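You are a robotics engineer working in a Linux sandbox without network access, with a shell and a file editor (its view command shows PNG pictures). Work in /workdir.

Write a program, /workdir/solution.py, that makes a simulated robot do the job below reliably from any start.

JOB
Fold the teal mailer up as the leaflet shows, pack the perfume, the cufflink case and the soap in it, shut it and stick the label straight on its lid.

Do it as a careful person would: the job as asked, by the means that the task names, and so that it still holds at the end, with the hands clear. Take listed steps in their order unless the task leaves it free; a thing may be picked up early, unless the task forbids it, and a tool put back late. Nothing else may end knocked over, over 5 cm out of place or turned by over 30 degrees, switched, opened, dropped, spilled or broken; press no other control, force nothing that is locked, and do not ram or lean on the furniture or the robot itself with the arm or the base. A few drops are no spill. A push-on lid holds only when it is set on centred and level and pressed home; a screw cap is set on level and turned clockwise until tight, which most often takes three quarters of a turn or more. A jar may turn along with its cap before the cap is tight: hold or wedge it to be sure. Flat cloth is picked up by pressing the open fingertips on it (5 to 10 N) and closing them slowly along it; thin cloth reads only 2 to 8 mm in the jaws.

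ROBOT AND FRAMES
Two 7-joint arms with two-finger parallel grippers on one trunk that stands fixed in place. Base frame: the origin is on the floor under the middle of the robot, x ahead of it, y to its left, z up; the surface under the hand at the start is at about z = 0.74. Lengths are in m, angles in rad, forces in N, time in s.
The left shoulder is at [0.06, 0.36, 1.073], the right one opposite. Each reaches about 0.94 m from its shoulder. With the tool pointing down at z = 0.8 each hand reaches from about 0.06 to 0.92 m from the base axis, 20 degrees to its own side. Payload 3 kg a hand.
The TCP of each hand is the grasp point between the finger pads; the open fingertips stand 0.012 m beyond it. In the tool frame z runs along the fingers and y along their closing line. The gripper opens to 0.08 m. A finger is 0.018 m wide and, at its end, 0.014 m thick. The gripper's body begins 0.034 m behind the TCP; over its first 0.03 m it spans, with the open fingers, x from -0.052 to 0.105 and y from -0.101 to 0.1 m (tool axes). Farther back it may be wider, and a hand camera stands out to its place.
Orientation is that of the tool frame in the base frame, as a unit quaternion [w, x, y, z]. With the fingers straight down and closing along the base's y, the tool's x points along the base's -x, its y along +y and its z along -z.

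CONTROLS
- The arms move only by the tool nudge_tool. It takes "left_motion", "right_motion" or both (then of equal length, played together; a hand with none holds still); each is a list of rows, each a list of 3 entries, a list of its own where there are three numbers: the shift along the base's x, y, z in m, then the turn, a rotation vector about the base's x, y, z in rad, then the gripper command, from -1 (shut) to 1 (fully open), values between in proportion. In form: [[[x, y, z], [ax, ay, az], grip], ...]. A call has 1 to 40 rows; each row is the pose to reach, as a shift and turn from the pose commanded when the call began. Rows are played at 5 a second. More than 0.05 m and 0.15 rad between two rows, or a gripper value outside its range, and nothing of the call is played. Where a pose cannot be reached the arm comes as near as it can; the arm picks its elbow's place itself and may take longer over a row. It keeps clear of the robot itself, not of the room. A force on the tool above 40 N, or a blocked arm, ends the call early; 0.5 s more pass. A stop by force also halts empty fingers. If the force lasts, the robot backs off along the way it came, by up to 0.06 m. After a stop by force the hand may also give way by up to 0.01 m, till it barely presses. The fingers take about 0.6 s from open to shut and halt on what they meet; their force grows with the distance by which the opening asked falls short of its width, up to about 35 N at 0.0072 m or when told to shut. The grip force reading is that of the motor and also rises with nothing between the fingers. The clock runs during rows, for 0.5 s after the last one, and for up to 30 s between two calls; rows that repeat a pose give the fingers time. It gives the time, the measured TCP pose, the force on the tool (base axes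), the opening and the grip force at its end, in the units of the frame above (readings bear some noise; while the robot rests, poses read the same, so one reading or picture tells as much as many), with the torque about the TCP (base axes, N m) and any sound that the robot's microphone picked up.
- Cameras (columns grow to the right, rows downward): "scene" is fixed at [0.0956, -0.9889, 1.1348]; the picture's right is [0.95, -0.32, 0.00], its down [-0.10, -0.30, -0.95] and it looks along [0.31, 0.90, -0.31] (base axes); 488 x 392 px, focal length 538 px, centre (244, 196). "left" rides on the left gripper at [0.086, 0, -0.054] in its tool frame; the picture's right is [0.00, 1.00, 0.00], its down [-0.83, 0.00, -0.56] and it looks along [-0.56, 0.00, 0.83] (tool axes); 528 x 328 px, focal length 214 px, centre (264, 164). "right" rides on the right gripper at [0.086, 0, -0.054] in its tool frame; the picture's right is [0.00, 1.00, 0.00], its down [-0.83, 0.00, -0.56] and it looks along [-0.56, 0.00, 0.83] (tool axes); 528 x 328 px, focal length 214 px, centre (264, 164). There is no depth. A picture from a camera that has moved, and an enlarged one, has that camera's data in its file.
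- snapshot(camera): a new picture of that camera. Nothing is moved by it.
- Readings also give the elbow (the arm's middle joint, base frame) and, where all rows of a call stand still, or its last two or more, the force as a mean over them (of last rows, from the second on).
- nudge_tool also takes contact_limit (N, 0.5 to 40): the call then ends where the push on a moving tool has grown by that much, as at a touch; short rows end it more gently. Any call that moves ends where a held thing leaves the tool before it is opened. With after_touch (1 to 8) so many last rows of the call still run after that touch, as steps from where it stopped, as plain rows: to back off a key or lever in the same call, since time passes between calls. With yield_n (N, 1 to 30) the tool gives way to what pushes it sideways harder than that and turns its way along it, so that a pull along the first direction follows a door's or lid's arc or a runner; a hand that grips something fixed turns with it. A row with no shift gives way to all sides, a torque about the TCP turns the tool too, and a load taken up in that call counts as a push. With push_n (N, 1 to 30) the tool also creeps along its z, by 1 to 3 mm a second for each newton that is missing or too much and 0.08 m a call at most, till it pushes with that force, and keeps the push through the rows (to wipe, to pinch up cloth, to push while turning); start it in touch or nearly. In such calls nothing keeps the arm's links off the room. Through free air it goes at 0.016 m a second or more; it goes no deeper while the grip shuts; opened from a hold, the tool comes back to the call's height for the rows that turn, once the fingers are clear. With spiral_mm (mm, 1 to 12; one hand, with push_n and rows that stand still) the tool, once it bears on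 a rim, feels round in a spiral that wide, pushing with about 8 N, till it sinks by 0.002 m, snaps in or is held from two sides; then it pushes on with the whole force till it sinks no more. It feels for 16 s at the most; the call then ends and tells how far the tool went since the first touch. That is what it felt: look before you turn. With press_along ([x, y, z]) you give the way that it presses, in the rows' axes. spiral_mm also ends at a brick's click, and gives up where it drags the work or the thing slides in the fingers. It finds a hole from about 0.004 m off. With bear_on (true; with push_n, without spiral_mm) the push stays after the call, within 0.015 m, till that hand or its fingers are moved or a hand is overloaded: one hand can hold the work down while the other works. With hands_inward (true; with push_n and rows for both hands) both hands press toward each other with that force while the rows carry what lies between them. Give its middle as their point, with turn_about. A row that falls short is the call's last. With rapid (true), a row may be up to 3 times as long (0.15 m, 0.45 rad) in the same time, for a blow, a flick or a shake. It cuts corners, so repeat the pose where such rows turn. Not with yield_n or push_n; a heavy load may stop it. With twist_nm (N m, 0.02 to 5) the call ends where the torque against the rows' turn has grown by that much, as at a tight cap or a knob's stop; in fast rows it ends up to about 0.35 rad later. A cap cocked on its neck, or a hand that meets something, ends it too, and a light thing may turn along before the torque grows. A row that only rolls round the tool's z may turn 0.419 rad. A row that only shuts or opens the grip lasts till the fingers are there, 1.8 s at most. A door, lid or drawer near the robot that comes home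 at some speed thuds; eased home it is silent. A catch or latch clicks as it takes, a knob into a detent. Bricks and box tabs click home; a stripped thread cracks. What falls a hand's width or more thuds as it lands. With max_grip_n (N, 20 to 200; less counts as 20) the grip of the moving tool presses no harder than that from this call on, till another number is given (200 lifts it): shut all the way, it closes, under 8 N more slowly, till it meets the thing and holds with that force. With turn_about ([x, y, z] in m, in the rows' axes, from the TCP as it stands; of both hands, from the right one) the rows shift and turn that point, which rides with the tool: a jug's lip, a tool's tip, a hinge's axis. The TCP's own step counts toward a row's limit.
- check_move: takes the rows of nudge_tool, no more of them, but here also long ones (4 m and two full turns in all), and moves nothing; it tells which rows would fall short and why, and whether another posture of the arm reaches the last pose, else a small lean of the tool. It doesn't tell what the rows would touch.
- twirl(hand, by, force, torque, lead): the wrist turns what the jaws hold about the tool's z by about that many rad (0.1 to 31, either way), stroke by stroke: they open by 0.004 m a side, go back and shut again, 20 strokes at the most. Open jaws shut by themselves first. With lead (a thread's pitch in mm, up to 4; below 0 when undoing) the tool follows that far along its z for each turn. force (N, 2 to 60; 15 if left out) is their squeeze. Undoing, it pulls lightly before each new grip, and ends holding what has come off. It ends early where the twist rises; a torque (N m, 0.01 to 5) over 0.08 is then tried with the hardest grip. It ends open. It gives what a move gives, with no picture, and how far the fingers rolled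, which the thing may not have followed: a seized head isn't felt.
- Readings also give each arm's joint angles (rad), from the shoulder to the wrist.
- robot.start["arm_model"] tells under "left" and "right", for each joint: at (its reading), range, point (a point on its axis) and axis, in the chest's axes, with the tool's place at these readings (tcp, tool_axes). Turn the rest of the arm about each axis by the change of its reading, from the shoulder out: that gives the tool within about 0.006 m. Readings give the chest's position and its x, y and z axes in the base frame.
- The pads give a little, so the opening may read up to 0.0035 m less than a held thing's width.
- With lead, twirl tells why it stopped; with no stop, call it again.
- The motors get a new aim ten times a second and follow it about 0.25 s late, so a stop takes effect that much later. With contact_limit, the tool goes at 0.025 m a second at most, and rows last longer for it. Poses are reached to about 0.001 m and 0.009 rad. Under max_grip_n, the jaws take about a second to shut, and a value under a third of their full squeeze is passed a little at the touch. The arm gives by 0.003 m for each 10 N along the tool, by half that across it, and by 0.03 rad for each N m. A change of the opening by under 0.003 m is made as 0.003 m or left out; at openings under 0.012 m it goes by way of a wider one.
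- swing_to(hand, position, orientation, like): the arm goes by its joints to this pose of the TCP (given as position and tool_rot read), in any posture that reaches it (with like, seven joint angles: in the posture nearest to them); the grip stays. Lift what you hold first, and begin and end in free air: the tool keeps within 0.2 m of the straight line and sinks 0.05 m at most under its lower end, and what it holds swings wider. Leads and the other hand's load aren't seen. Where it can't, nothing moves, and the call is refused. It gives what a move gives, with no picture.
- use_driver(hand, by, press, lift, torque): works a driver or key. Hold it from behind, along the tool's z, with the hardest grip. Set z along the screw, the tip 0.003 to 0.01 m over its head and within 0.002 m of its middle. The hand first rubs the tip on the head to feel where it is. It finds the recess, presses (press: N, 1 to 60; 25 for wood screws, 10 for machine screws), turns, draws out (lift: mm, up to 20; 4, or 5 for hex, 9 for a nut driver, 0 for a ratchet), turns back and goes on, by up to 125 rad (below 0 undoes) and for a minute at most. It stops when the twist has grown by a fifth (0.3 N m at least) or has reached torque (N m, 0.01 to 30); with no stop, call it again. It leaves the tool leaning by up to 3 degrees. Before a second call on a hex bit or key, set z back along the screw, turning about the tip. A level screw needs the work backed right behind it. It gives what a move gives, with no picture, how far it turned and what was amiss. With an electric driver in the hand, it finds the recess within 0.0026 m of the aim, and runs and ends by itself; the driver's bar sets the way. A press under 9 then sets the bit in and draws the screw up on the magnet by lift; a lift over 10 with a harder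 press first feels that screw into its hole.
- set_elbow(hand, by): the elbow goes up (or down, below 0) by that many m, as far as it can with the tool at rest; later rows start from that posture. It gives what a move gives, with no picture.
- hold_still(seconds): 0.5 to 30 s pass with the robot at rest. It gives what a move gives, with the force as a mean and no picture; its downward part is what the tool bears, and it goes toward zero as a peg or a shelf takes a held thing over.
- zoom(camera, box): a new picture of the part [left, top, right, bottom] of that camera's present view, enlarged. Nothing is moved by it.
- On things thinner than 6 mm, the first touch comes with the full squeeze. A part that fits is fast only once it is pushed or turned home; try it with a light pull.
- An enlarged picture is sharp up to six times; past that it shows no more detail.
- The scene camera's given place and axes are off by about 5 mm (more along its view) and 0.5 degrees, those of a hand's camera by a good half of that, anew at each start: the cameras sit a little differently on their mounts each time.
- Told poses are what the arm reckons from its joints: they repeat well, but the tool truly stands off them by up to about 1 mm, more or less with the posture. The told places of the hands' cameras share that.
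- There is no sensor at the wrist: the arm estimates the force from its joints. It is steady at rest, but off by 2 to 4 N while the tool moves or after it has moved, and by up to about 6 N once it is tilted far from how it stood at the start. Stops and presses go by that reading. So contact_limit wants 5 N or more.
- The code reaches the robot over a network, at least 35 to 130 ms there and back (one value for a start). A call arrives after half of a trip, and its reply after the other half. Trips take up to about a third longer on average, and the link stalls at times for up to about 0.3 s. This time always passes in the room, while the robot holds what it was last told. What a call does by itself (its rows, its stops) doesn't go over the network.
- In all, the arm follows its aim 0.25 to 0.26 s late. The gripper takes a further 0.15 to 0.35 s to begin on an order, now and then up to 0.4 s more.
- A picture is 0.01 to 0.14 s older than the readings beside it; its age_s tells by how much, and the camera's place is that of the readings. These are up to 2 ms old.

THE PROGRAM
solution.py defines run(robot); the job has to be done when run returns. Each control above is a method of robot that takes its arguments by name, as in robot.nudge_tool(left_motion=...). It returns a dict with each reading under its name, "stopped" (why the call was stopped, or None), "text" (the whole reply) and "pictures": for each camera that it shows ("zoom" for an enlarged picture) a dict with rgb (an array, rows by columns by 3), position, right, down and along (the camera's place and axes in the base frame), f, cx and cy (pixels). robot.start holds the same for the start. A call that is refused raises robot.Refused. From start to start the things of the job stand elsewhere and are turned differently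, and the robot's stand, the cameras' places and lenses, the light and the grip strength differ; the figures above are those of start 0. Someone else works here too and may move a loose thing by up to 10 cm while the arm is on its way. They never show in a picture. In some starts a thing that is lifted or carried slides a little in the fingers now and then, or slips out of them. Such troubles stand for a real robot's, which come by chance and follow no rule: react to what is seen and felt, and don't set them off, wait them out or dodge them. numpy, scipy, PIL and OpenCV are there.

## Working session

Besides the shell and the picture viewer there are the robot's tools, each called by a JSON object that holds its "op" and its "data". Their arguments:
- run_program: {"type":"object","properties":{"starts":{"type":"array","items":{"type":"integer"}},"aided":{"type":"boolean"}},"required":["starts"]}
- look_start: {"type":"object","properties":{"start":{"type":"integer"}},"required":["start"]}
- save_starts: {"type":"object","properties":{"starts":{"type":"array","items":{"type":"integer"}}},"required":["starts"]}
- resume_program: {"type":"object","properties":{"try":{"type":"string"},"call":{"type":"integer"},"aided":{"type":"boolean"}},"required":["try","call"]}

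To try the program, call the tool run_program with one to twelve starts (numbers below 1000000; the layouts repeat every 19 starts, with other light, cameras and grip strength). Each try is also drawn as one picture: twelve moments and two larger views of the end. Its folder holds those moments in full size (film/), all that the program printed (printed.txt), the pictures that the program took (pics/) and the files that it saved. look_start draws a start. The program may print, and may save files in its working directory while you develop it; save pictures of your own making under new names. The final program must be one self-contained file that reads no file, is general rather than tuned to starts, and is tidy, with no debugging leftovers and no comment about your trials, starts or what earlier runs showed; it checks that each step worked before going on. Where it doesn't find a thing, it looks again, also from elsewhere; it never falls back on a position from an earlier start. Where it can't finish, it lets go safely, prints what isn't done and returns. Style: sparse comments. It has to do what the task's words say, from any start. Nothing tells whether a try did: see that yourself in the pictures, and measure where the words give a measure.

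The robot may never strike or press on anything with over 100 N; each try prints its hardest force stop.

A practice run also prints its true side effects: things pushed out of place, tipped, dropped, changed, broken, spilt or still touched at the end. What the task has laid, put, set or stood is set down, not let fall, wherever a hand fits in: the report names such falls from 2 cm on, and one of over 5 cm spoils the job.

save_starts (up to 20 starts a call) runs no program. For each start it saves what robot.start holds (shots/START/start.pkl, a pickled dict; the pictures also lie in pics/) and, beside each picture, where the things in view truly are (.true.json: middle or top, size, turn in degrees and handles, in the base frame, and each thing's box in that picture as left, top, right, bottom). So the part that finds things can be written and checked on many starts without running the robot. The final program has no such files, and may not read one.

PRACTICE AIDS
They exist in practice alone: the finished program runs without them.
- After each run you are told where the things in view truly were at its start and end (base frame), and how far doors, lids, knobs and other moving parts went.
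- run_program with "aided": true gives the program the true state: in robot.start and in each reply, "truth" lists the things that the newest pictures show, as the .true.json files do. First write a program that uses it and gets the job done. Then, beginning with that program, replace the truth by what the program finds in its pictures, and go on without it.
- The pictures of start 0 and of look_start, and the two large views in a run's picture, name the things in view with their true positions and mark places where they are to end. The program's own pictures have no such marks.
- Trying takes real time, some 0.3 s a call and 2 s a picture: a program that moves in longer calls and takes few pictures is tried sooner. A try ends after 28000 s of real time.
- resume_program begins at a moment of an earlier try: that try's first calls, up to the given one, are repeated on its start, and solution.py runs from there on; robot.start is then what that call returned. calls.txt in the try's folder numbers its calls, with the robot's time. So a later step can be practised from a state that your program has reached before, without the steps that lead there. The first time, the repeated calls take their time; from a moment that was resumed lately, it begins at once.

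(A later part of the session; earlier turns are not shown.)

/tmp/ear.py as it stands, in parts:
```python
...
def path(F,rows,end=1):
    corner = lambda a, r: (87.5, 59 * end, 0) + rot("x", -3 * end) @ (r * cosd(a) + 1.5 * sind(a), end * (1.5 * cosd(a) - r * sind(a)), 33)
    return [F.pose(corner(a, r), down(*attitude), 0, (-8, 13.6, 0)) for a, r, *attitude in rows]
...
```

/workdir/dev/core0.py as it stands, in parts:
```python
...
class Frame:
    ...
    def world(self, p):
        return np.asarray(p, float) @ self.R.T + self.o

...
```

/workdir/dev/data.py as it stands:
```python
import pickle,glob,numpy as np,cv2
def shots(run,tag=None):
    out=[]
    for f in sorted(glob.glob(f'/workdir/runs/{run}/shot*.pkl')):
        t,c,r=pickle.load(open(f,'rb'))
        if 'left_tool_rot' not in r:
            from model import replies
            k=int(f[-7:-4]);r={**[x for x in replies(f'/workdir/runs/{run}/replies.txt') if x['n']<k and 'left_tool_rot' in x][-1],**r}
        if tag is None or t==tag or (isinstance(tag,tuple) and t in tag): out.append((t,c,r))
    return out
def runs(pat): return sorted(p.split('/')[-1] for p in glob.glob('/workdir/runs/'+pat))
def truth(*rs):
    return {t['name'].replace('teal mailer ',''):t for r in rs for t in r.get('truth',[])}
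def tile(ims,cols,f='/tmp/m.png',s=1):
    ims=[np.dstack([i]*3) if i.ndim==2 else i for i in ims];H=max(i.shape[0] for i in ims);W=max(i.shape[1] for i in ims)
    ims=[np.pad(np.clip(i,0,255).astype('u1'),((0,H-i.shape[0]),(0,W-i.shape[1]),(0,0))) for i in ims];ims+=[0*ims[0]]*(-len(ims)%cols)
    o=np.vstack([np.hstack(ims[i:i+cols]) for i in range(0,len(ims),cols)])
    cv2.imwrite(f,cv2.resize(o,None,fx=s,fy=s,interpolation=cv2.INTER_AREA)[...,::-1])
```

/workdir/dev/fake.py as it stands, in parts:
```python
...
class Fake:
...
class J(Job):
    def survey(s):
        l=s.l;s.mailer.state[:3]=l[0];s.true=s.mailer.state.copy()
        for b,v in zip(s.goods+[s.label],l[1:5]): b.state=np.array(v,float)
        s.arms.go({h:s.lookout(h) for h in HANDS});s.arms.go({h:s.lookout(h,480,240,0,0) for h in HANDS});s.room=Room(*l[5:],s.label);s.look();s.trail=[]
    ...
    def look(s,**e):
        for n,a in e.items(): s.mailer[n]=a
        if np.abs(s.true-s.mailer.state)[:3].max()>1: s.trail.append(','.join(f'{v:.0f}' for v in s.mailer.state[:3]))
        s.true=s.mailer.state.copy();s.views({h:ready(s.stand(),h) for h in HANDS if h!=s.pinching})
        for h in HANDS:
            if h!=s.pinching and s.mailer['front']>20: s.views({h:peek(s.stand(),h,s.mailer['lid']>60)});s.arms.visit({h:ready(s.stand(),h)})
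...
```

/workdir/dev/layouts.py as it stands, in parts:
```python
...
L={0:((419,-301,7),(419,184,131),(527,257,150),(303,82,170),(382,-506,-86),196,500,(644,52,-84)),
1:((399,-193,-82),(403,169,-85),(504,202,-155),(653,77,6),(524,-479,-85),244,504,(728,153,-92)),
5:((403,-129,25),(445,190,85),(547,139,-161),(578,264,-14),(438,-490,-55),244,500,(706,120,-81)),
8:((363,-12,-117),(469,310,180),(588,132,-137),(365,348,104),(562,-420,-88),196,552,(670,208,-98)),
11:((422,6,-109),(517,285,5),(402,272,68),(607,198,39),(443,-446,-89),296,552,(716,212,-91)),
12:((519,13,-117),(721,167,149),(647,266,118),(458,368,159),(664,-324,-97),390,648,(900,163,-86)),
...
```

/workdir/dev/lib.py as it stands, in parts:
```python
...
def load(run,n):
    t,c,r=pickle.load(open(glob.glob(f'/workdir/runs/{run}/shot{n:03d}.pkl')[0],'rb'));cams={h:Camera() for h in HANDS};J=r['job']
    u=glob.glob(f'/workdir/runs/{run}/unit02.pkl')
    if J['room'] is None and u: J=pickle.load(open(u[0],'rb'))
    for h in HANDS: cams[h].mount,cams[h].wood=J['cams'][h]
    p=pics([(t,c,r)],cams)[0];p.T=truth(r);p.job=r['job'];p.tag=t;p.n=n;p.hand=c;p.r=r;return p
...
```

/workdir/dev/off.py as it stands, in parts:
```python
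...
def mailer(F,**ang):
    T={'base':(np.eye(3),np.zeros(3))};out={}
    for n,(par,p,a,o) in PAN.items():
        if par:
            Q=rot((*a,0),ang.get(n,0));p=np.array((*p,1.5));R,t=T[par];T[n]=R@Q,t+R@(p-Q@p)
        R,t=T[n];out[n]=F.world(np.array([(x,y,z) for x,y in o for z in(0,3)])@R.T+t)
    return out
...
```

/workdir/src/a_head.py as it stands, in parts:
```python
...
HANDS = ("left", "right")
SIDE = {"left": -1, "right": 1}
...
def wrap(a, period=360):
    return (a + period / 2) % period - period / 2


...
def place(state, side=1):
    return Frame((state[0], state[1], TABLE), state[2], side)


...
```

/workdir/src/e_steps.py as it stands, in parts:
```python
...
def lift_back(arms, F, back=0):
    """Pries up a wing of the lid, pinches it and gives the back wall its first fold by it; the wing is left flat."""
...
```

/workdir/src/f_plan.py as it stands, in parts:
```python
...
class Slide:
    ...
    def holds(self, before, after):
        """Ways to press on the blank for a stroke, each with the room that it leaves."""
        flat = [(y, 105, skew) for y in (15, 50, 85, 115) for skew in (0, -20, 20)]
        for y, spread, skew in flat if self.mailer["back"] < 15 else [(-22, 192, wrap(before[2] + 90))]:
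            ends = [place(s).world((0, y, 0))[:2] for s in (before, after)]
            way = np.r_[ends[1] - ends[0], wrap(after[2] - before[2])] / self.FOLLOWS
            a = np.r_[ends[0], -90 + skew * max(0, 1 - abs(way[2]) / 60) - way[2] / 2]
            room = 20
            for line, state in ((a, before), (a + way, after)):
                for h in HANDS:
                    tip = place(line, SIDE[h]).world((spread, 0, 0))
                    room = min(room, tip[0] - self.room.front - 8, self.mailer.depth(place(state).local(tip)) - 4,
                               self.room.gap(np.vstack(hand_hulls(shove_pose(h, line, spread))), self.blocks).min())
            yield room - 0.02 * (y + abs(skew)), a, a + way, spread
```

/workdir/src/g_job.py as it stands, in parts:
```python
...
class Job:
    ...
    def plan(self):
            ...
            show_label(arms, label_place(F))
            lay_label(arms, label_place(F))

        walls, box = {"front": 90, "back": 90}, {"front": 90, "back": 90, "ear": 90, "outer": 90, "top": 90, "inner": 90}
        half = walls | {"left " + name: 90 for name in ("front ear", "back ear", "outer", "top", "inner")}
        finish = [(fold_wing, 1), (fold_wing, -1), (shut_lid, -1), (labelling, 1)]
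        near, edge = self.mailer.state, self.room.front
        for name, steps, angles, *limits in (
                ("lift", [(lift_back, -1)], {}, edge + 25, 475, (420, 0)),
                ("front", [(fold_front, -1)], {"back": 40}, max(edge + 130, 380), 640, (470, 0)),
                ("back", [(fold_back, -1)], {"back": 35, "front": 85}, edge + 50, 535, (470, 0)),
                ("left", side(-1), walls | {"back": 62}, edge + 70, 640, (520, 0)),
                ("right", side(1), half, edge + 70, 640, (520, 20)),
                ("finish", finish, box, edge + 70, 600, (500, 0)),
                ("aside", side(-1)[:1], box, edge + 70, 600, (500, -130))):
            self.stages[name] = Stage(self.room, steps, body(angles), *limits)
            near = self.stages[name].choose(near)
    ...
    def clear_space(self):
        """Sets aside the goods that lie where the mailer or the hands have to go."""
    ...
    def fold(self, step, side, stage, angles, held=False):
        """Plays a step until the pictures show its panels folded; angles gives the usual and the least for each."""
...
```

```bash
cd /workdir && python3 - <<'E'
p='src/f_plan.py';s=open(p).read()
s=s.replace('''        """Ways to press on the blank for a stroke, each with the room that it leaves."""
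        flat = [(y, 105, skew) for y in (15, 50, 85, 115) for skew in (0, -20, 20)]
        for y, spread, skew in flat if self.mailer["back"] < 15 else [(-22, 192, wrap(before[2] + 90))]:
''','''        """Ways to press on the blank for a stroke, each with the room that it leaves, also to the table's edge."""
        flat = [(y, 105, skew) for y in (15, 50, 85, 115) for skew in (0, -20, 20)]
        beside_lid = [(y, 192, wrap(before[2] + 90)) for y in (-22, 0, 25)]
        for y, spread, skew in flat if self.mailer["back"] < 15 else beside_lid:
''').replace("tip[0] - self.room.front - 8,","tip[0] - self.room.front - 45,")
open(p,'w').write(s)
p='src/g_job.py';s=open(p).read()
s=s.replace("{}, edge + 25, 475, (420, 0))","{}, edge + 45, 495, (420, 0))")
open(p,'w').write(s)
E
cat fk; sed -n 1,200p dev/fake.py | head -120; nproc
```

```text
#!/bin/bash
cd /workdir; export OMP_NUM_THREADS=1 OPENBLAS_NUM_THREADS=1; echo "$@" | tr ' ' '\n' | xargs -P2 -I{} sh -c './py dev/fake.py {} > /tmp/fk{} 2>&1'; for i in "$@"; do cat /tmp/fk$i | cut -c1-900; done
"""kinematic stand-in: joint limits, clearances, durations"""
from lib import *
import sys,model,collections
from layouts import L
class Fake:
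    class Refused(Exception): pass
    def __init__(s):
        s.start=pickle.load(open('/workdir/shots/12/start.pkl','rb'));s.ch={h:Chain(s.start,h) for h in HANDS};s.q={h:s.ch[h].at for h in HANDS}
        s.p={h:s.ch[h].forward(s.q[h])[0].jaws(80) for h in HANDS};s.t=0;s.n=0;s.bad=collections.OrderedDict();s.start={**s.start,**s.reply()};s.held=0
        import core0;s.old={h:core0.Chain(s.start,h) for h in HANDS}
    def reply(s):
        r={'text':'heard: click','stopped':None}
        for h in HANDS:
            x,y,z,w=Rot.from_matrix(s.p[h].R).as_quat();r|={h+'_position':s.p[h].p/1000,h+'_tool_rot':[w,x,y,z],h+'_width':s.p[h].w/1000,h+'_wrist_force':[0,0,0],h+'_joint angles':s.q[h]}
        return r
    def flag(s,where,what,v,lim):
        if v<lim: s.bad[where,what]=min(v,s.bad.get((where,what),1e9))
    def nudge_tool(s,**kw):
        fr=sys._getframe(1)
        while fr.f_code.co_name in('play','move','go','views','<listcomp>'): fr=fr.f_back
        where=f'{fr.f_code.co_name}+{fr.f_lineno-fr.f_code.co_firstlineno}'
        if where.startswith('look'): where='look@'+s.lastw
        else: s.lastw=where
        p0=dict(s.p);rows={h:kw[h+'_motion'] for h in HANDS if h+'_motion' in kw};s.n+=1;s.t+=.65;j=s.job
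        for i in range(len(next(iter(rows.values())))):
            s.t+=.2
            for h,r in rows.items():
                q=Pose(p0[h].p+np.array(r[i][0])*1000,Rot.from_rotvec(r[i][1]).as_matrix()@p0[h].R,(r[i][2]+1)*40);assert (q.gap(s.p[h])<(50,.15)).all(),where
                s.p[h]=q;s.q[h]=s.ch[h].follow(s.q[h],q,3);m=s.ch[h].margin(s.q[h]);m[3]+=.1;s.flag(where,f'{h[0]} j{m.argmin()+1}',m.min()*100,8)
                s.flag(where,f'{h[0]} stretch',s.q[h][3]*100,65);s.flag(where,f'{h[0]} own',(lambda a,b:np.linalg.norm(a[:,None]-b,axis=-1).min()-110)(*s.ch[h].balls(s.q[h])),22)
                if j.room:
                    P=filled(hand_hulls(q));s.flag(where,h[0]+' room',j.room.gap(P,[g for g in j.goods if not g.foot and g is not getattr(j,'cur',0)]).min(),10 if 'take_label' not in where else -12)
                    s.flag(where,h[0]+' table',np.vstack(hand_hulls(q)[:4])[:,2].min()-740,3)
                    if 'go' in(sys._getframe(3).f_code.co_name,) or where.startswith(('stow','pick','set_down','shove+')):
                        m=j.mailer;T=m.placements(j.true);P=P[P[:,2]>752]
                        for (n,pn),(R,t) in zip(m.panels.items(),T):
                            o=np.array(pn[3]);s.flag(where,h[0]+' '+n,box_gap((P-t)@R,(*(o.max(0)+o.min(0))/2,1.5),(*(o.max(0)-o.min(0))/2,1.5)).min(),.5 if 'set_down' in where or 'stow' in where else 7)
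            if i%3==0:
                d=model.near(*[model.arm_world(s.old[h],s.q[h],s.p[h].w,Pose) for h in HANDS],45)
                if d: s.flag((where+f':{i}' if len(sys.argv)>2 else where.split('+')[0])+(j.pinching or ' ')[0],d[0][1]+'/'+d[0][2],d[0][0],27)
        return s.reply()
    def swing_to(s,hand,like,**kw): s.q[hand]=np.array(like);s.t+=4;s.swings+=1;return s.reply()
    swings=0
import lib;lib.fit=lambda m,s,*a:(s,1)
class J(Job):
    def survey(s):
        l=s.l;s.mailer.state[:3]=l[0];s.true=s.mailer.state.copy()
        for b,v in zip(s.goods+[s.label],l[1:5]): b.state=np.array(v,float)
        s.arms.go({h:s.lookout(h) for h in HANDS});s.arms.go({h:s.lookout(h,480,240,0,0) for h in HANDS});s.room=Room(*l[5:],s.label);s.look();s.trail=[]
    def picture(s,h): return None
    def look(s,**e):
        for n,a in e.items(): s.mailer[n]=a
        if np.abs(s.true-s.mailer.state)[:3].max()>1: s.trail.append(','.join(f'{v:.0f}' for v in s.mailer.state[:3]))
        s.true=s.mailer.state.copy();s.views({h:ready(s.stand(),h) for h in HANDS if h!=s.pinching})
        for h in HANDS:
            if h!=s.pinching and s.mailer['front']>20: s.views({h:peek(s.stand(),h,s.mailer['lid']>60)});s.arms.visit({h:ready(s.stand(),h)})
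    def find(s,b,*a): s.cur=b;return True
    def check_grip(s,*a): pass
    def stow(s,g): super().stow(g);g.done=1
    def packed(s,g): return hasattr(g,'done')
    def straighten(s,D): s.on=Block('','',(9,9,0));s.on.state=s.mailer.state
    def stuck(s): return getattr(s,'on',None)
    def park(s,g): r=super().park(g);st=g.state;s.trail.append(f'{g.name[:4]}>{st[0]:.0f},{st[1]:.0f}');s.cur=0;return r
if __name__=='__main__':
  for k in map(int,sys.argv[1:2]):
    R=Fake();j=J(R);R.job=j;j.l=L[k];R.lastw=''
    try:
        for f in(j.fold_up,j.pack,j.shut,j.stick): f()
    except Trouble as e: print('TROUBLE',e)
    print(f'== {k} t={R.t:.0f} calls={R.n} swings={R.swings}',*[f'{n}:{s.spot[0]:.0f},{s.spot[1]:.0f}({s.cost(s.spot[None,:2])[0]:.0f})' for n,s in j.stages.items()]);print('  ',*j.trail)
    print('  ','; '.join(f'{w} {a} {v:.0f}' for (w,a),v in R.bad.items()),flush=True)
2
```

```bash
cd /workdir && cat dev/lib.py | head -12; cat > /tmp/sl.py <<'E'
from fake import *
import lib
for k in map(int,sys.argv[1:]):
    R=Fake();j=J(R);R.job=j;j.l=L[k];R.lastw='';out=[]
    real=lib.__dict__.setdefault('_shove',lib.shove)
    def spy(arms,a,b,spread):
        out.append(f"{min(place(l,SIDE[h]).world((spread,0,0))[0] for l in (a,b) for h in HANDS)-j.room.front:.0f}{'*'*(spread>150)}");real(arms,a,b,spread)
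    lib.shove=spy
    j.survey();j.plan();j.clear_space();j.look()
    if k==10 and os.environ.get('X'): j.stages['lift'].spot[0]=float(os.environ['X']);j.stages['lift'].suits=lambda s,*a:abs(s[0]-float(os.environ['X']))<7
    j.fold(lambda arms, F: lift_back(arms, F, max(0, j.mailer["back"])), -1, "lift", {"back": (43, 33), "left wing": (15, 0)})
    j.fold(fold_front, -1, "front", {"front": (85, 75)})
    print(k,j.room.front,'tips',*out,'|',*[t for t in j.trail if '>' not in t],'|','; '.join(f'{w} {a} {v:.0f}' for (w,a),v in R.bad.items() if w.startswith(('shove','lift')) and 'wing' not in a and 'ear' not in a and 'lid' not in a),flush=True)
E
sed -i '1i import os' /tmp/sl.py; export OMP_NUM_THREADS=1; (./py /tmp/sl.py 0 1 2 3 4 5 6 7 8 > /tmp/o1 2>&1 &  ./py /tmp/sl.py 9 10 11 12 13 14 15 16 17 18 > /tmp/o2 2>&1; wait); cat /tmp/o1 /tmp/o2 | cut -c1-260; X=480 ./py /tmp/sl.py 10
```

```text
import glob as _g
for _f in sorted(_g.glob('/workdir/src/*.py')): exec(compile(open(_f).read(),_f,'exec'))
from data import *
np.set_printoptions(precision=1,suppress=True,linewidth=200)
def pose_of(r,h):
    w,x,y,z=r[h+'_tool_rot'];return Pose(np.array(r[h+'_position'])*1000,Rot.from_quat([x,y,z,w]).as_matrix(),r[h+'_width']*1000)
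def pics(S,cams):
    return [Picture(r['pictures'][c],cams[c],[P for h in HANDS for P in hand_hulls(pose_of(r,h))[4*(h==c):]]) for t,c,r in S]
def tstate(t): return np.array([t['centre'][0]*1000,t['centre'][1]*1000,t['yaw']])
def show(p,thing,state,s=2,reach=2.5,base=None):
    im=cv2.resize(np.clip(p.rgb*p.camera.wood if base is None else np.dstack([base*160+60]*3),0,255).astype('u1'),None,fx=s,fy=s,interpolation=cv2.INTER_CUBIC)
    i,u,n,o,st=p.edges(thing,state,reach)
0 196 tips 167 164 107 112* | 391,-169,-30 334,-85,-68 330,-30,-90 460,-5,-90 | 
1 244 tips 160 | 400,-20,-90 | 
2 196 tips 228 221 201 226 220 | 495,-195,30 463,-154,-8 435,-91,-45 422,-45,-75 420,-20,-90 | 
Traceback (most recent call last):
  File "/tmp/sl.py", line 5, in <module>
    R=Fake();j=J(R);R.job=j;j.l=L[k];R.lastw='';out=[]
                                ~^^^
KeyError: 3
Traceback (most recent call last):
  File "/tmp/sl.py", line 5, in <module>
    R=Fake();j=J(R);R.job=j;j.l=L[k];R.lastw='';out=[]
                                ~^^^
KeyError: 9Traceback (most recent call last):
  File "/tmp/sl.py", line 5, in <module>
    R=Fake();j=J(R);R.job=j;j.l=L[k];R.lastw='';out=[]
                                ~^^^
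KeyError: 10
```

```bash
cd /workdir && head -c 400 dev/layouts.py; cat >> dev/layouts.py <<'E'

import glob as _gl, pickle as _pk
for _d in sorted(_gl.glob('/workdir/runs/08[34]_*')+_gl.glob('/workdir/runs/106_*')):
    _S=_pk.load(open(_d+'/unit02.pkl','rb'))
    L[int(_d.split('start')[1])%19]=[_S['mailer'][:3],*[b[0] for b in _S['blocks']],*_S['room']]
E
export OMP_NUM_THREADS=1; (./py /tmp/sl.py 0 1 2 3 4 5 6 7 8 > /tmp/o1 2>&1 &  ./py /tmp/sl.py 9 10 11 12 13 14 15 16 17 18 > /tmp/o2 2>&1; wait); echo; cat /tmp/o1 /tmp/o2 | cut -c1-260; X=480 ./py /tmp/sl.py 10
```

```text
# mailer, perfume, case, soap, label, front, left, leaflet foot
L={0:((419,-301,7),(419,184,131),(527,257,150),(303,82,170),(382,-506,-86),196,500,(644,52,-84)),
1:((399,-193,-82),(403,169,-85),(504,202,-155),(653,77,6),(524,-479,-85),244,504,(728,153,-92)),
5:((403,-129,25),(445,190,85),(547,139,-161),(578,264,-14),(438,-490,-55),244,500,(706,120,-81)),
8:((363,-12,-117),(469,310,180),(588,132,-1
0 192.0 tips 172 163 106 111* | 386,-164,-30 329,-80,-68 325,-25,-90 460,-5,-90 | 
1 244.0 tips 160 | 405,-20,-90 | 
2 196.0 tips 215 196 176 201 195 177* | 470,-195,30 438,-154,-8 410,-91,-45 397,-57,-75 395,-20,-90 460,-5,-90 | 
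3 296.0 tips 144 128 102* | 432,-111,-82 420,-20,-90 460,-5,-90 | 
4 296.0 tips 161 106 112* | 437,28,-60 430,17,-90 455,30,-90 | lift_back+16:0  lobe/l6 9; lift_back+16:3  lobe/l6 14; lift_back+16:6  lobe/l6 19; lift_back+16:9  lobe/l6 17; shove+10 r room 9
5 244.0 tips 104 127 156 | 425,-80,-15 410,-50,-52 400,-20,-90 | 
6 240.0 tips 189 | 420,-20,-90 | lift_back+16:0  lobe/l6 18; lift_back+16:3  lobe/l6 22; lift_back+16:6  lobe/l6 26; lift_back+16:9  lobe/l6 21
7 244.0 tips 143 147 112* 203* | 397,78,-105 395,65,-90 460,94,-82 460,65,-90 | shove+6 r room -3; shove+10 r room -12
8 196.0 tips 128 128 112* | 318,-15,-98 330,-10,-90 460,0,-90 | 
9 348.0 tips 57 82* | 430,5,-90 505,0,-90 | lift_back+16:0  lobe/l6 16; lift_back+16:3  lobe/l6 22; lift_back+16:6  lobe/l6 26; lift_back+16:9  lobe/l6 22
10 396.0 tips 76 69* | 465,-20,-90 550,-5,-90 | 
11 296.0 tips 100 104 77* | 395,-5,-98 395,0,-90 460,0,-90 | 
12 396.0 tips 58 69* | 465,5,-90 550,0,-90 | 
13 196.0 tips 157 189* | 360,15,-90 418,25,-90 | shove+10 r room -8; shove+11 r room -2
14 244.0 tips 145 181 186 | 440,-21,-135 425,-13,-98 425,-20,-90 | 
15 244.0 tips 98 | 415,-15,-90 | lift_back+16:0  lobe/l6 19; lift_back+16:3  lobe/l6 24; lift_back+16:9  lobe/l6 24
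16 192.0 tips 204 176 205 160 166* | 443,-51,-195 411,-5,-158 387,10,-120 380,-15,-90 460,-5,-90 | 
17 192.0 tips 162 129* | 343,-52,-90 460,-5,-90 | 
18 192.0 tips 129 141* | 355,-25,-90 460,-5,-90 | 
10 396.0 tips 74 84* | 480,-20,-90 550,-5,-90 | 
```

```bash
cd /workdir; cp src/f_plan.py /tmp/f_new.py; sed -i 's/for y in (-22, 0, 25)\]/for y in (-22,)]/; s/self.room.front - 45,/self.room.front - 8,/' src/f_plan.py; export OMP_NUM_THREADS=1; ./py /tmp/sl.py 4 7 13 | cut -c1-250; cp /tmp/f_new.py src/f_plan.py; python3 - <<'E'
import sys;sys.path.insert(0,'/workdir/dev')
from layouts import L
for k in (4,7,13): print(k,[ [round(float(x)) for x in v] if hasattr(v,'__len__') else v for v in L[k]])
E
for d in runs/08[134]_* runs/10[56]_*; do n=$(( ${d##*start} % 19 )); if [ $n = 7 -o $n = 13 ]; then echo $d $n $(sed -n '/#### unit 6/,/#### unit 7/p' $d/log.txt | grep -c "shove+6") $(grep -o "feeder=[-0-9,]*" $d/log.txt | tr '\n' ' '); fi; done; grep -n "def hand_hulls" -B14 -A6 src/*.py | cut -c1-190
```

```text
4 296.0 tips 161 106 112* | 437,28,-60 430,17,-90 455,30,-90 | lift_back+16:0  lobe/l6 9; lift_back+16:3  lobe/l6 14; lift_back+16:6  lobe/l6 19; lift_back+16:9  lobe/l6 17; shove+10 r room 9
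7 244.0 tips 143 147 112* 170* 169* | 397,78,-105 395,65,-90 460,94,-82 472,82,-82 484,101,-90 | shove+6 r room -3; shove+10 r room -12
13 196.0 tips 157 142* | 360,15,-90 418,25,-90 | shove+10 r room 3; shove+11 r room 4
4 [[533, 30, -21], [393, 251, -119], [686, 362, -68], [535, 371, -71], [535, -273, -118], np.float64(296.0), np.float64(648.0), [816, 200, -90]]
7 [[482, 49, -144], [485, 338, -125], [656, 371, -92], [344, 215, -132], [381, -283, -57], np.float64(244.0), np.float64(652.0), [716, 272, -90]]
13 [[384, 46, -106], [350, 379, -155], [492, 362, -82], [568, 213, -29], [527, -254, -112], np.float64(196.0), np.float64(648.0), [668, 160, -84]]
runs/081_start32 13 1 feeder=567,-269,777,-112,0
runs/083_start121 7 0 feeder=416,-260,777,-56,0
runs/084_start127 13 1
runs/105_start165 13 1
runs/106_start178 7 0
src/a_head.py-92-
src/a_head.py-93-    def local(self, p):
src/a_head.py-94-        return (np.asarray(p, float) - self.o) @ self.R
src/a_head.py-95-
src/a_head.py-96-    def pose(self, p, R, w=0.0, at=(0, 0, 0)):
src/a_head.py-97-        """The pose that puts the tool point `at` (from the fingertips' middle) on the local point p."""
src/a_head.py-98-        p = np.asarray(p, float) - R @ (np.array(at, float) + (0, 0, TIP))
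src/a_head.py-99-        return Pose(self.world(p), self.R @ R @ np.diag([1.0, self.side, 1.0]), w)
src/a_head.py-100-
src/a_head.py-101-
src/a_head.py-102-def place(state, side=1):
src/a_head.py-103-    return Frame((state[0], state[1], TABLE), state[2], side)
src/a_head.py-104-
src/a_head.py-105-
src/a_head.py:106:def hand_hulls(q):
src/a_head.py-107-    """Corner points of the convex parts of a hand and its wrist."""
src/a_head.py-108-    def box(xs, ys, zs):
src/a_head.py-109-        return [(x, y, z) for x in xs for y in ys for z in zs]
src/a_head.py-110-
src/a_head.py-111-    def drum(r, zs):
src/a_head.py-112-        return [(r * cosd(a), r * sind(a), z) for a in range(0, 360, 45) for z in zs]
```

```bash
cd /workdir && ls && ls src dev && wc -l src/* solution.py
```

```text
__pycache__
build
dev
ed
fk
fkq
last
lg
mk
pics
py
runs
shots
solution.py
src
start0
xb
zs
dev:
clear.py
core0.py
data.py
dbg.py
drag.py
e1.py
e2.py
e3.py
e4.py
e5.py
e5_front.py
e6.py
e7.py
e8.py
e9.py
fake.py
fault.py
fault_lock.py
final_v1.py
final_v2.py
geo.py
held.py
hooks.py
layouts.py
lib.py
ls_starts.py
maps.py
model.py
mont.py
off.py
old_ears.py
old_steps_wedge.py
ops.py
ov.py
probe.py
rect.py
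rep.py
scan.py
steps.py
steps2.py
sv.py
t_bias.py
t_cal.py
t_goods.py
t_label.py
t_look.py
un.py
x_edge.py
x_land.py
x_land2.py
x_pin.py
x_roll.py

src:
a_head.py
b_shapes.py
c_see.py
d_arms.py
e_steps.py
f_plan.py
g_job.py
   122 src/a_head.py
   192 src/b_shapes.py
   238 src/c_see.py
   220 src/d_arms.py
   328 src/e_steps.py
   139 src/f_plan.py
   487 src/g_job.py
  1724 solution.py
  3450 total
```

```bash
cd /workdir && cat src/f_plan.py && cat /tmp/sl.py
```

```text
def crowding(gap, wanted):
    return np.maximum(wanted - gap, 0) ** 2


def filled(hulls):
    """Points all over convex bodies."""
    t = np.linspace(0, 0.5, 4)[:, None, None, None]
    return np.vstack([(P * t + P[:, None] * (1 - t)).reshape(-1, 3) for P in hulls])


def hand_gap(q, blocks):
    return min((b.gap(filled(hand_hulls(q))).min() for b in blocks), default=np.inf)


def underside(P):
    """Thins points to the lowest one over each patch of table."""
    P = P[np.argsort(P[:, 2])]
    return P[np.unique(np.round(P[:, :2] / 14) @ (1000, 1), return_index=True)[1]]


def swept(steps):
    """The room that the hands need for (step, side) pairs, about a mailer at the origin that faces the robot."""
    sketch = Sketch({h: ready(place((0, 0, -90)), h) for h in HANDS})
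    for step, side in steps:
        step(sketch, place((0, 0, -90), side))
    poses = sketch.poses[:1]
    for q in sketch.poses:
        if (q.gap(poses[-1]) > (10, 0.08)).any():
            poses.append(q)
    return underside(np.vstack([underside(filled(hand_hulls(q))) for q in poses]))


class Room:
    """The table's edges and what stands on it."""

    def __init__(self, front, left, foot, label):
        self.front, self.left, self.leaflet, self.label = front, left, place(foot), label

    def gap(self, P, blocks=()):
        """From points to the nearest of the robot's stand, the leaflet, the label's feeder and the given blocks."""
        gaps = [box_gap(P, (0, 0, TABLE - 50), (145, 500, 52)),
                box_gap(self.leaflet.local(P) @ rot("x", -30), (0, 100, 150), (225, 100, 165)),
                box_gap(self.label.frame().local(P), (0, 29, 0), (60, 71, 70))]
        return np.min(gaps + [b.gap(P) for b in blocks], 0)

    def inside(self, P):
        """How far points lie from the table's edges and the leaflet's foot."""
        return np.min([P[..., 0] - self.front, self.left - P[..., 1],
                       box_gap(self.leaflet.local(P), (0, 200, 0), (225, 200, 100))], 0)


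class Stage:
    """Where the mailer may lie for some steps: clear of everything, and where the arms have room in their joints."""

    def __init__(self, room, steps, body, nearest, farthest, ideal):
        self.room, self.nearest, self.farthest, self.ideal = room, nearest, farthest, ideal
        self.cloud = underside(np.vstack([swept(steps), body]))

    def cost(self, spots, turn=0):
        x, gap = spots[:, 0], self.room.gap(self.cloud @ rot("z", turn).T + np.pad(spots, ((0, 0), (0, 1)))[:, None]).min(1)
        return (crowding(gap, 25) + crowding(x - self.nearest, 25) + crowding(self.farthest - x, 25)
                + (((spots - self.ideal) / (14, 20)) ** 2).sum(1))

    def choose(self, near):
        """The best spot, with a liking for staying near the last one."""
        best = np.array((450.0, 20.0))
        for step, n in ((25, 8), (5, 4)):
            spots = best + step * np.mgrid[-n:n + 1, -n:n + 1].reshape(2, -1).T
            best = spots[(self.cost(spots) + 0.1 * np.linalg.norm(spots - near[:2], axis=1)).argmin()]
        self.spot = np.r_[best, -90]
        if self.suits(near, 20):
            self.spot = np.r_[near[:2], -90]
        return self.spot

    def suits(self, state, leeway=90, straight=6):
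        turn = wrap(state[2] + 90)
        return self.cost(state[None, :2], turn)[0] - self.cost(self.spot[None, :2])[0] + straight * turn ** 2 < leeway


class Slide:
    """Strokes that take the blank to a spot, round whatever is in the way; places are those of its middle."""

    STEP, MIDDLE, FOLLOWS = np.array((12, 12, 7.5)), np.array((0, 50, 0)), np.array((0.9, 0.9, 0.72))

    def __init__(self, room, mailer, spot, blocks):
        self.room, self.mailer, self.blocks = room, mailer, blocks
        goal = self.middle(spot)
        self.first = goal - self.STEP * np.round((goal - (room.front + 45, -400, -270)) / self.STEP)
        self.nodes = self.first + self.STEP * np.moveaxis(np.mgrid[:28, :58, :48], 0, -1)
        free, toll = room.gap(grid(1), blocks), []
        rim = mailer.rim(np.r_[0, 0, 0, mailer.state[3:]])[0]
        rim = underside(rim[mailer.cut & (rim[:, 2] < TABLE + 80)]) - self.MIDDLE
        for nodes in np.moveaxis(self.nodes, 2, 0):
            P = nodes[:, :, None, :2] + (rim @ rot("z", nodes[0, 0, 2]).T)[:, :2]
            gap = ndimage.map_coordinates(free, np.moveaxis(P - (GRID_X[0], GRID_Y[0]), -1, 0) / CELL, order=0).min(-1)
            toll.append((crowding(gap, 25) + crowding(nodes[..., 0] - room.front, 75)) / 100)
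        self.toll = np.stack(toll, -1)
        self.rest = np.where(np.abs(self.nodes - goal).max(-1) < 1, 0.0, 1e6)
        lengths = np.linalg.norm(np.mgrid[-1:2, -1:2, -1:2].T * (1, 1, 2), axis=-1).T
        for _ in range(80):
            self.rest = np.minimum(self.rest, self.toll + ndimage.grey_erosion(self.rest, structure=-lengths, mode="nearest"))

    def middle(self, state):
        return np.r_[place(state).world(self.MIDDLE)[:2], wrap(state[2] + 90) - 90]

    def stroke(self, state):
        """The next stroke's two lines and spread, and where it should leave the blank."""
        now = self.middle(state)
        way = self.nodes - now
        near = (np.hypot(way[..., 0], way[..., 1]) < 170) & (np.abs(way[..., 2]) < (44 if self.mailer["back"] < 15 else 12))
        steps = np.abs(way[near] / self.STEP)
        along = (now + way[near] * np.linspace(0.1, 1, 10)[:, None, None] - self.first) / self.STEP
        toll = ndimage.map_coordinates(self.toll, np.moveaxis(along, -1, 0), order=1, mode="nearest").mean(0)
        order = np.argsort(self.rest[near] + 0.6 * np.linalg.norm(steps * (1, 1, 2), axis=1) + 0.8 * toll * steps.max(1))
        options = []
        for end in self.nodes[near][order[np.arange(16) ** 2]]:
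            after = np.r_[place(end).world(-self.MIDDLE)[:2], end[2]]
            options.append((*max(self.holds(state, after), key=lambda hold: hold[0]), after))
            if options[-1][0] > 8:
                break
        return max(options, key=lambda option: option[0])[1:]

    def holds(self, before, after):
        """Ways to press on the blank for a stroke, each with the room that it leaves, also to the table's edge."""
        flat = [(y, 105, skew) for y in (15, 50, 85, 115) for skew in (0, -20, 20)]
        beside_lid = [(y, 192, wrap(before[2] + 90)) for y in (-22, 0, 25)]
        for y, spread, skew in flat if self.mailer["back"] < 15 else beside_lid:
            ends = [place(s).world((0, y, 0))[:2] for s in (before, after)]
            way = np.r_[ends[1] - ends[0], wrap(after[2] - before[2])] / self.FOLLOWS
            a = np.r_[ends[0], -90 + skew * max(0, 1 - abs(way[2]) / 60) - way[2] / 2]
            room = 20
            for line, state in ((a, before), (a + way, after)):
                for h in HANDS:
                    tip = place(line, SIDE[h]).world((spread, 0, 0))
                    room = min(room, tip[0] - self.room.front - 45, self.mailer.depth(place(state).local(tip)) - 4,
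                               self.room.gap(np.vstack(hand_hulls(shove_pose(h, line, spread))), self.blocks).min())
            yield room - 0.02 * (y + abs(skew)), a, a + way, spread
import os
from fake import *
import lib
for k in map(int,sys.argv[1:]):
    R=Fake();j=J(R);R.job=j;j.l=L[k];R.lastw='';out=[]
    real=lib.__dict__.setdefault('_shove',lib.shove)
    def spy(arms,a,b,spread):
        out.append(f"{min(place(l,SIDE[h]).world((spread,0,0))[0] for l in (a,b) for h in HANDS)-j.room.front:.0f}{'*'*(spread>150)}");real(arms,a,b,spread)
    lib.shove=spy
    j.survey();j.plan();j.clear_space();j.look()
    if k==10 and os.environ.get('X'): j.stages['lift'].spot[0]=float(os.environ['X']);j.stages['lift'].suits=lambda s,*a:abs(s[0]-float(os.environ['X']))<7
    j.fold(lambda arms, F: lift_back(arms, F, max(0, j.mailer["back"])), -1, "lift", {"back": (43, 33), "left wing": (15, 0)})
    j.fold(fold_front, -1, "front", {"front": (85, 75)})
    print(k,j.room.front,'tips',*out,'|',*[t for t in j.trail if '>' not in t],'|','; '.join(f'{w} {a} {v:.0f}' for (w,a),v in R.bad.items() if w.startswith(('shove','lift')) and 'wing' not in a and 'ear' not in a and 'lid' not in a),flush=True)
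```

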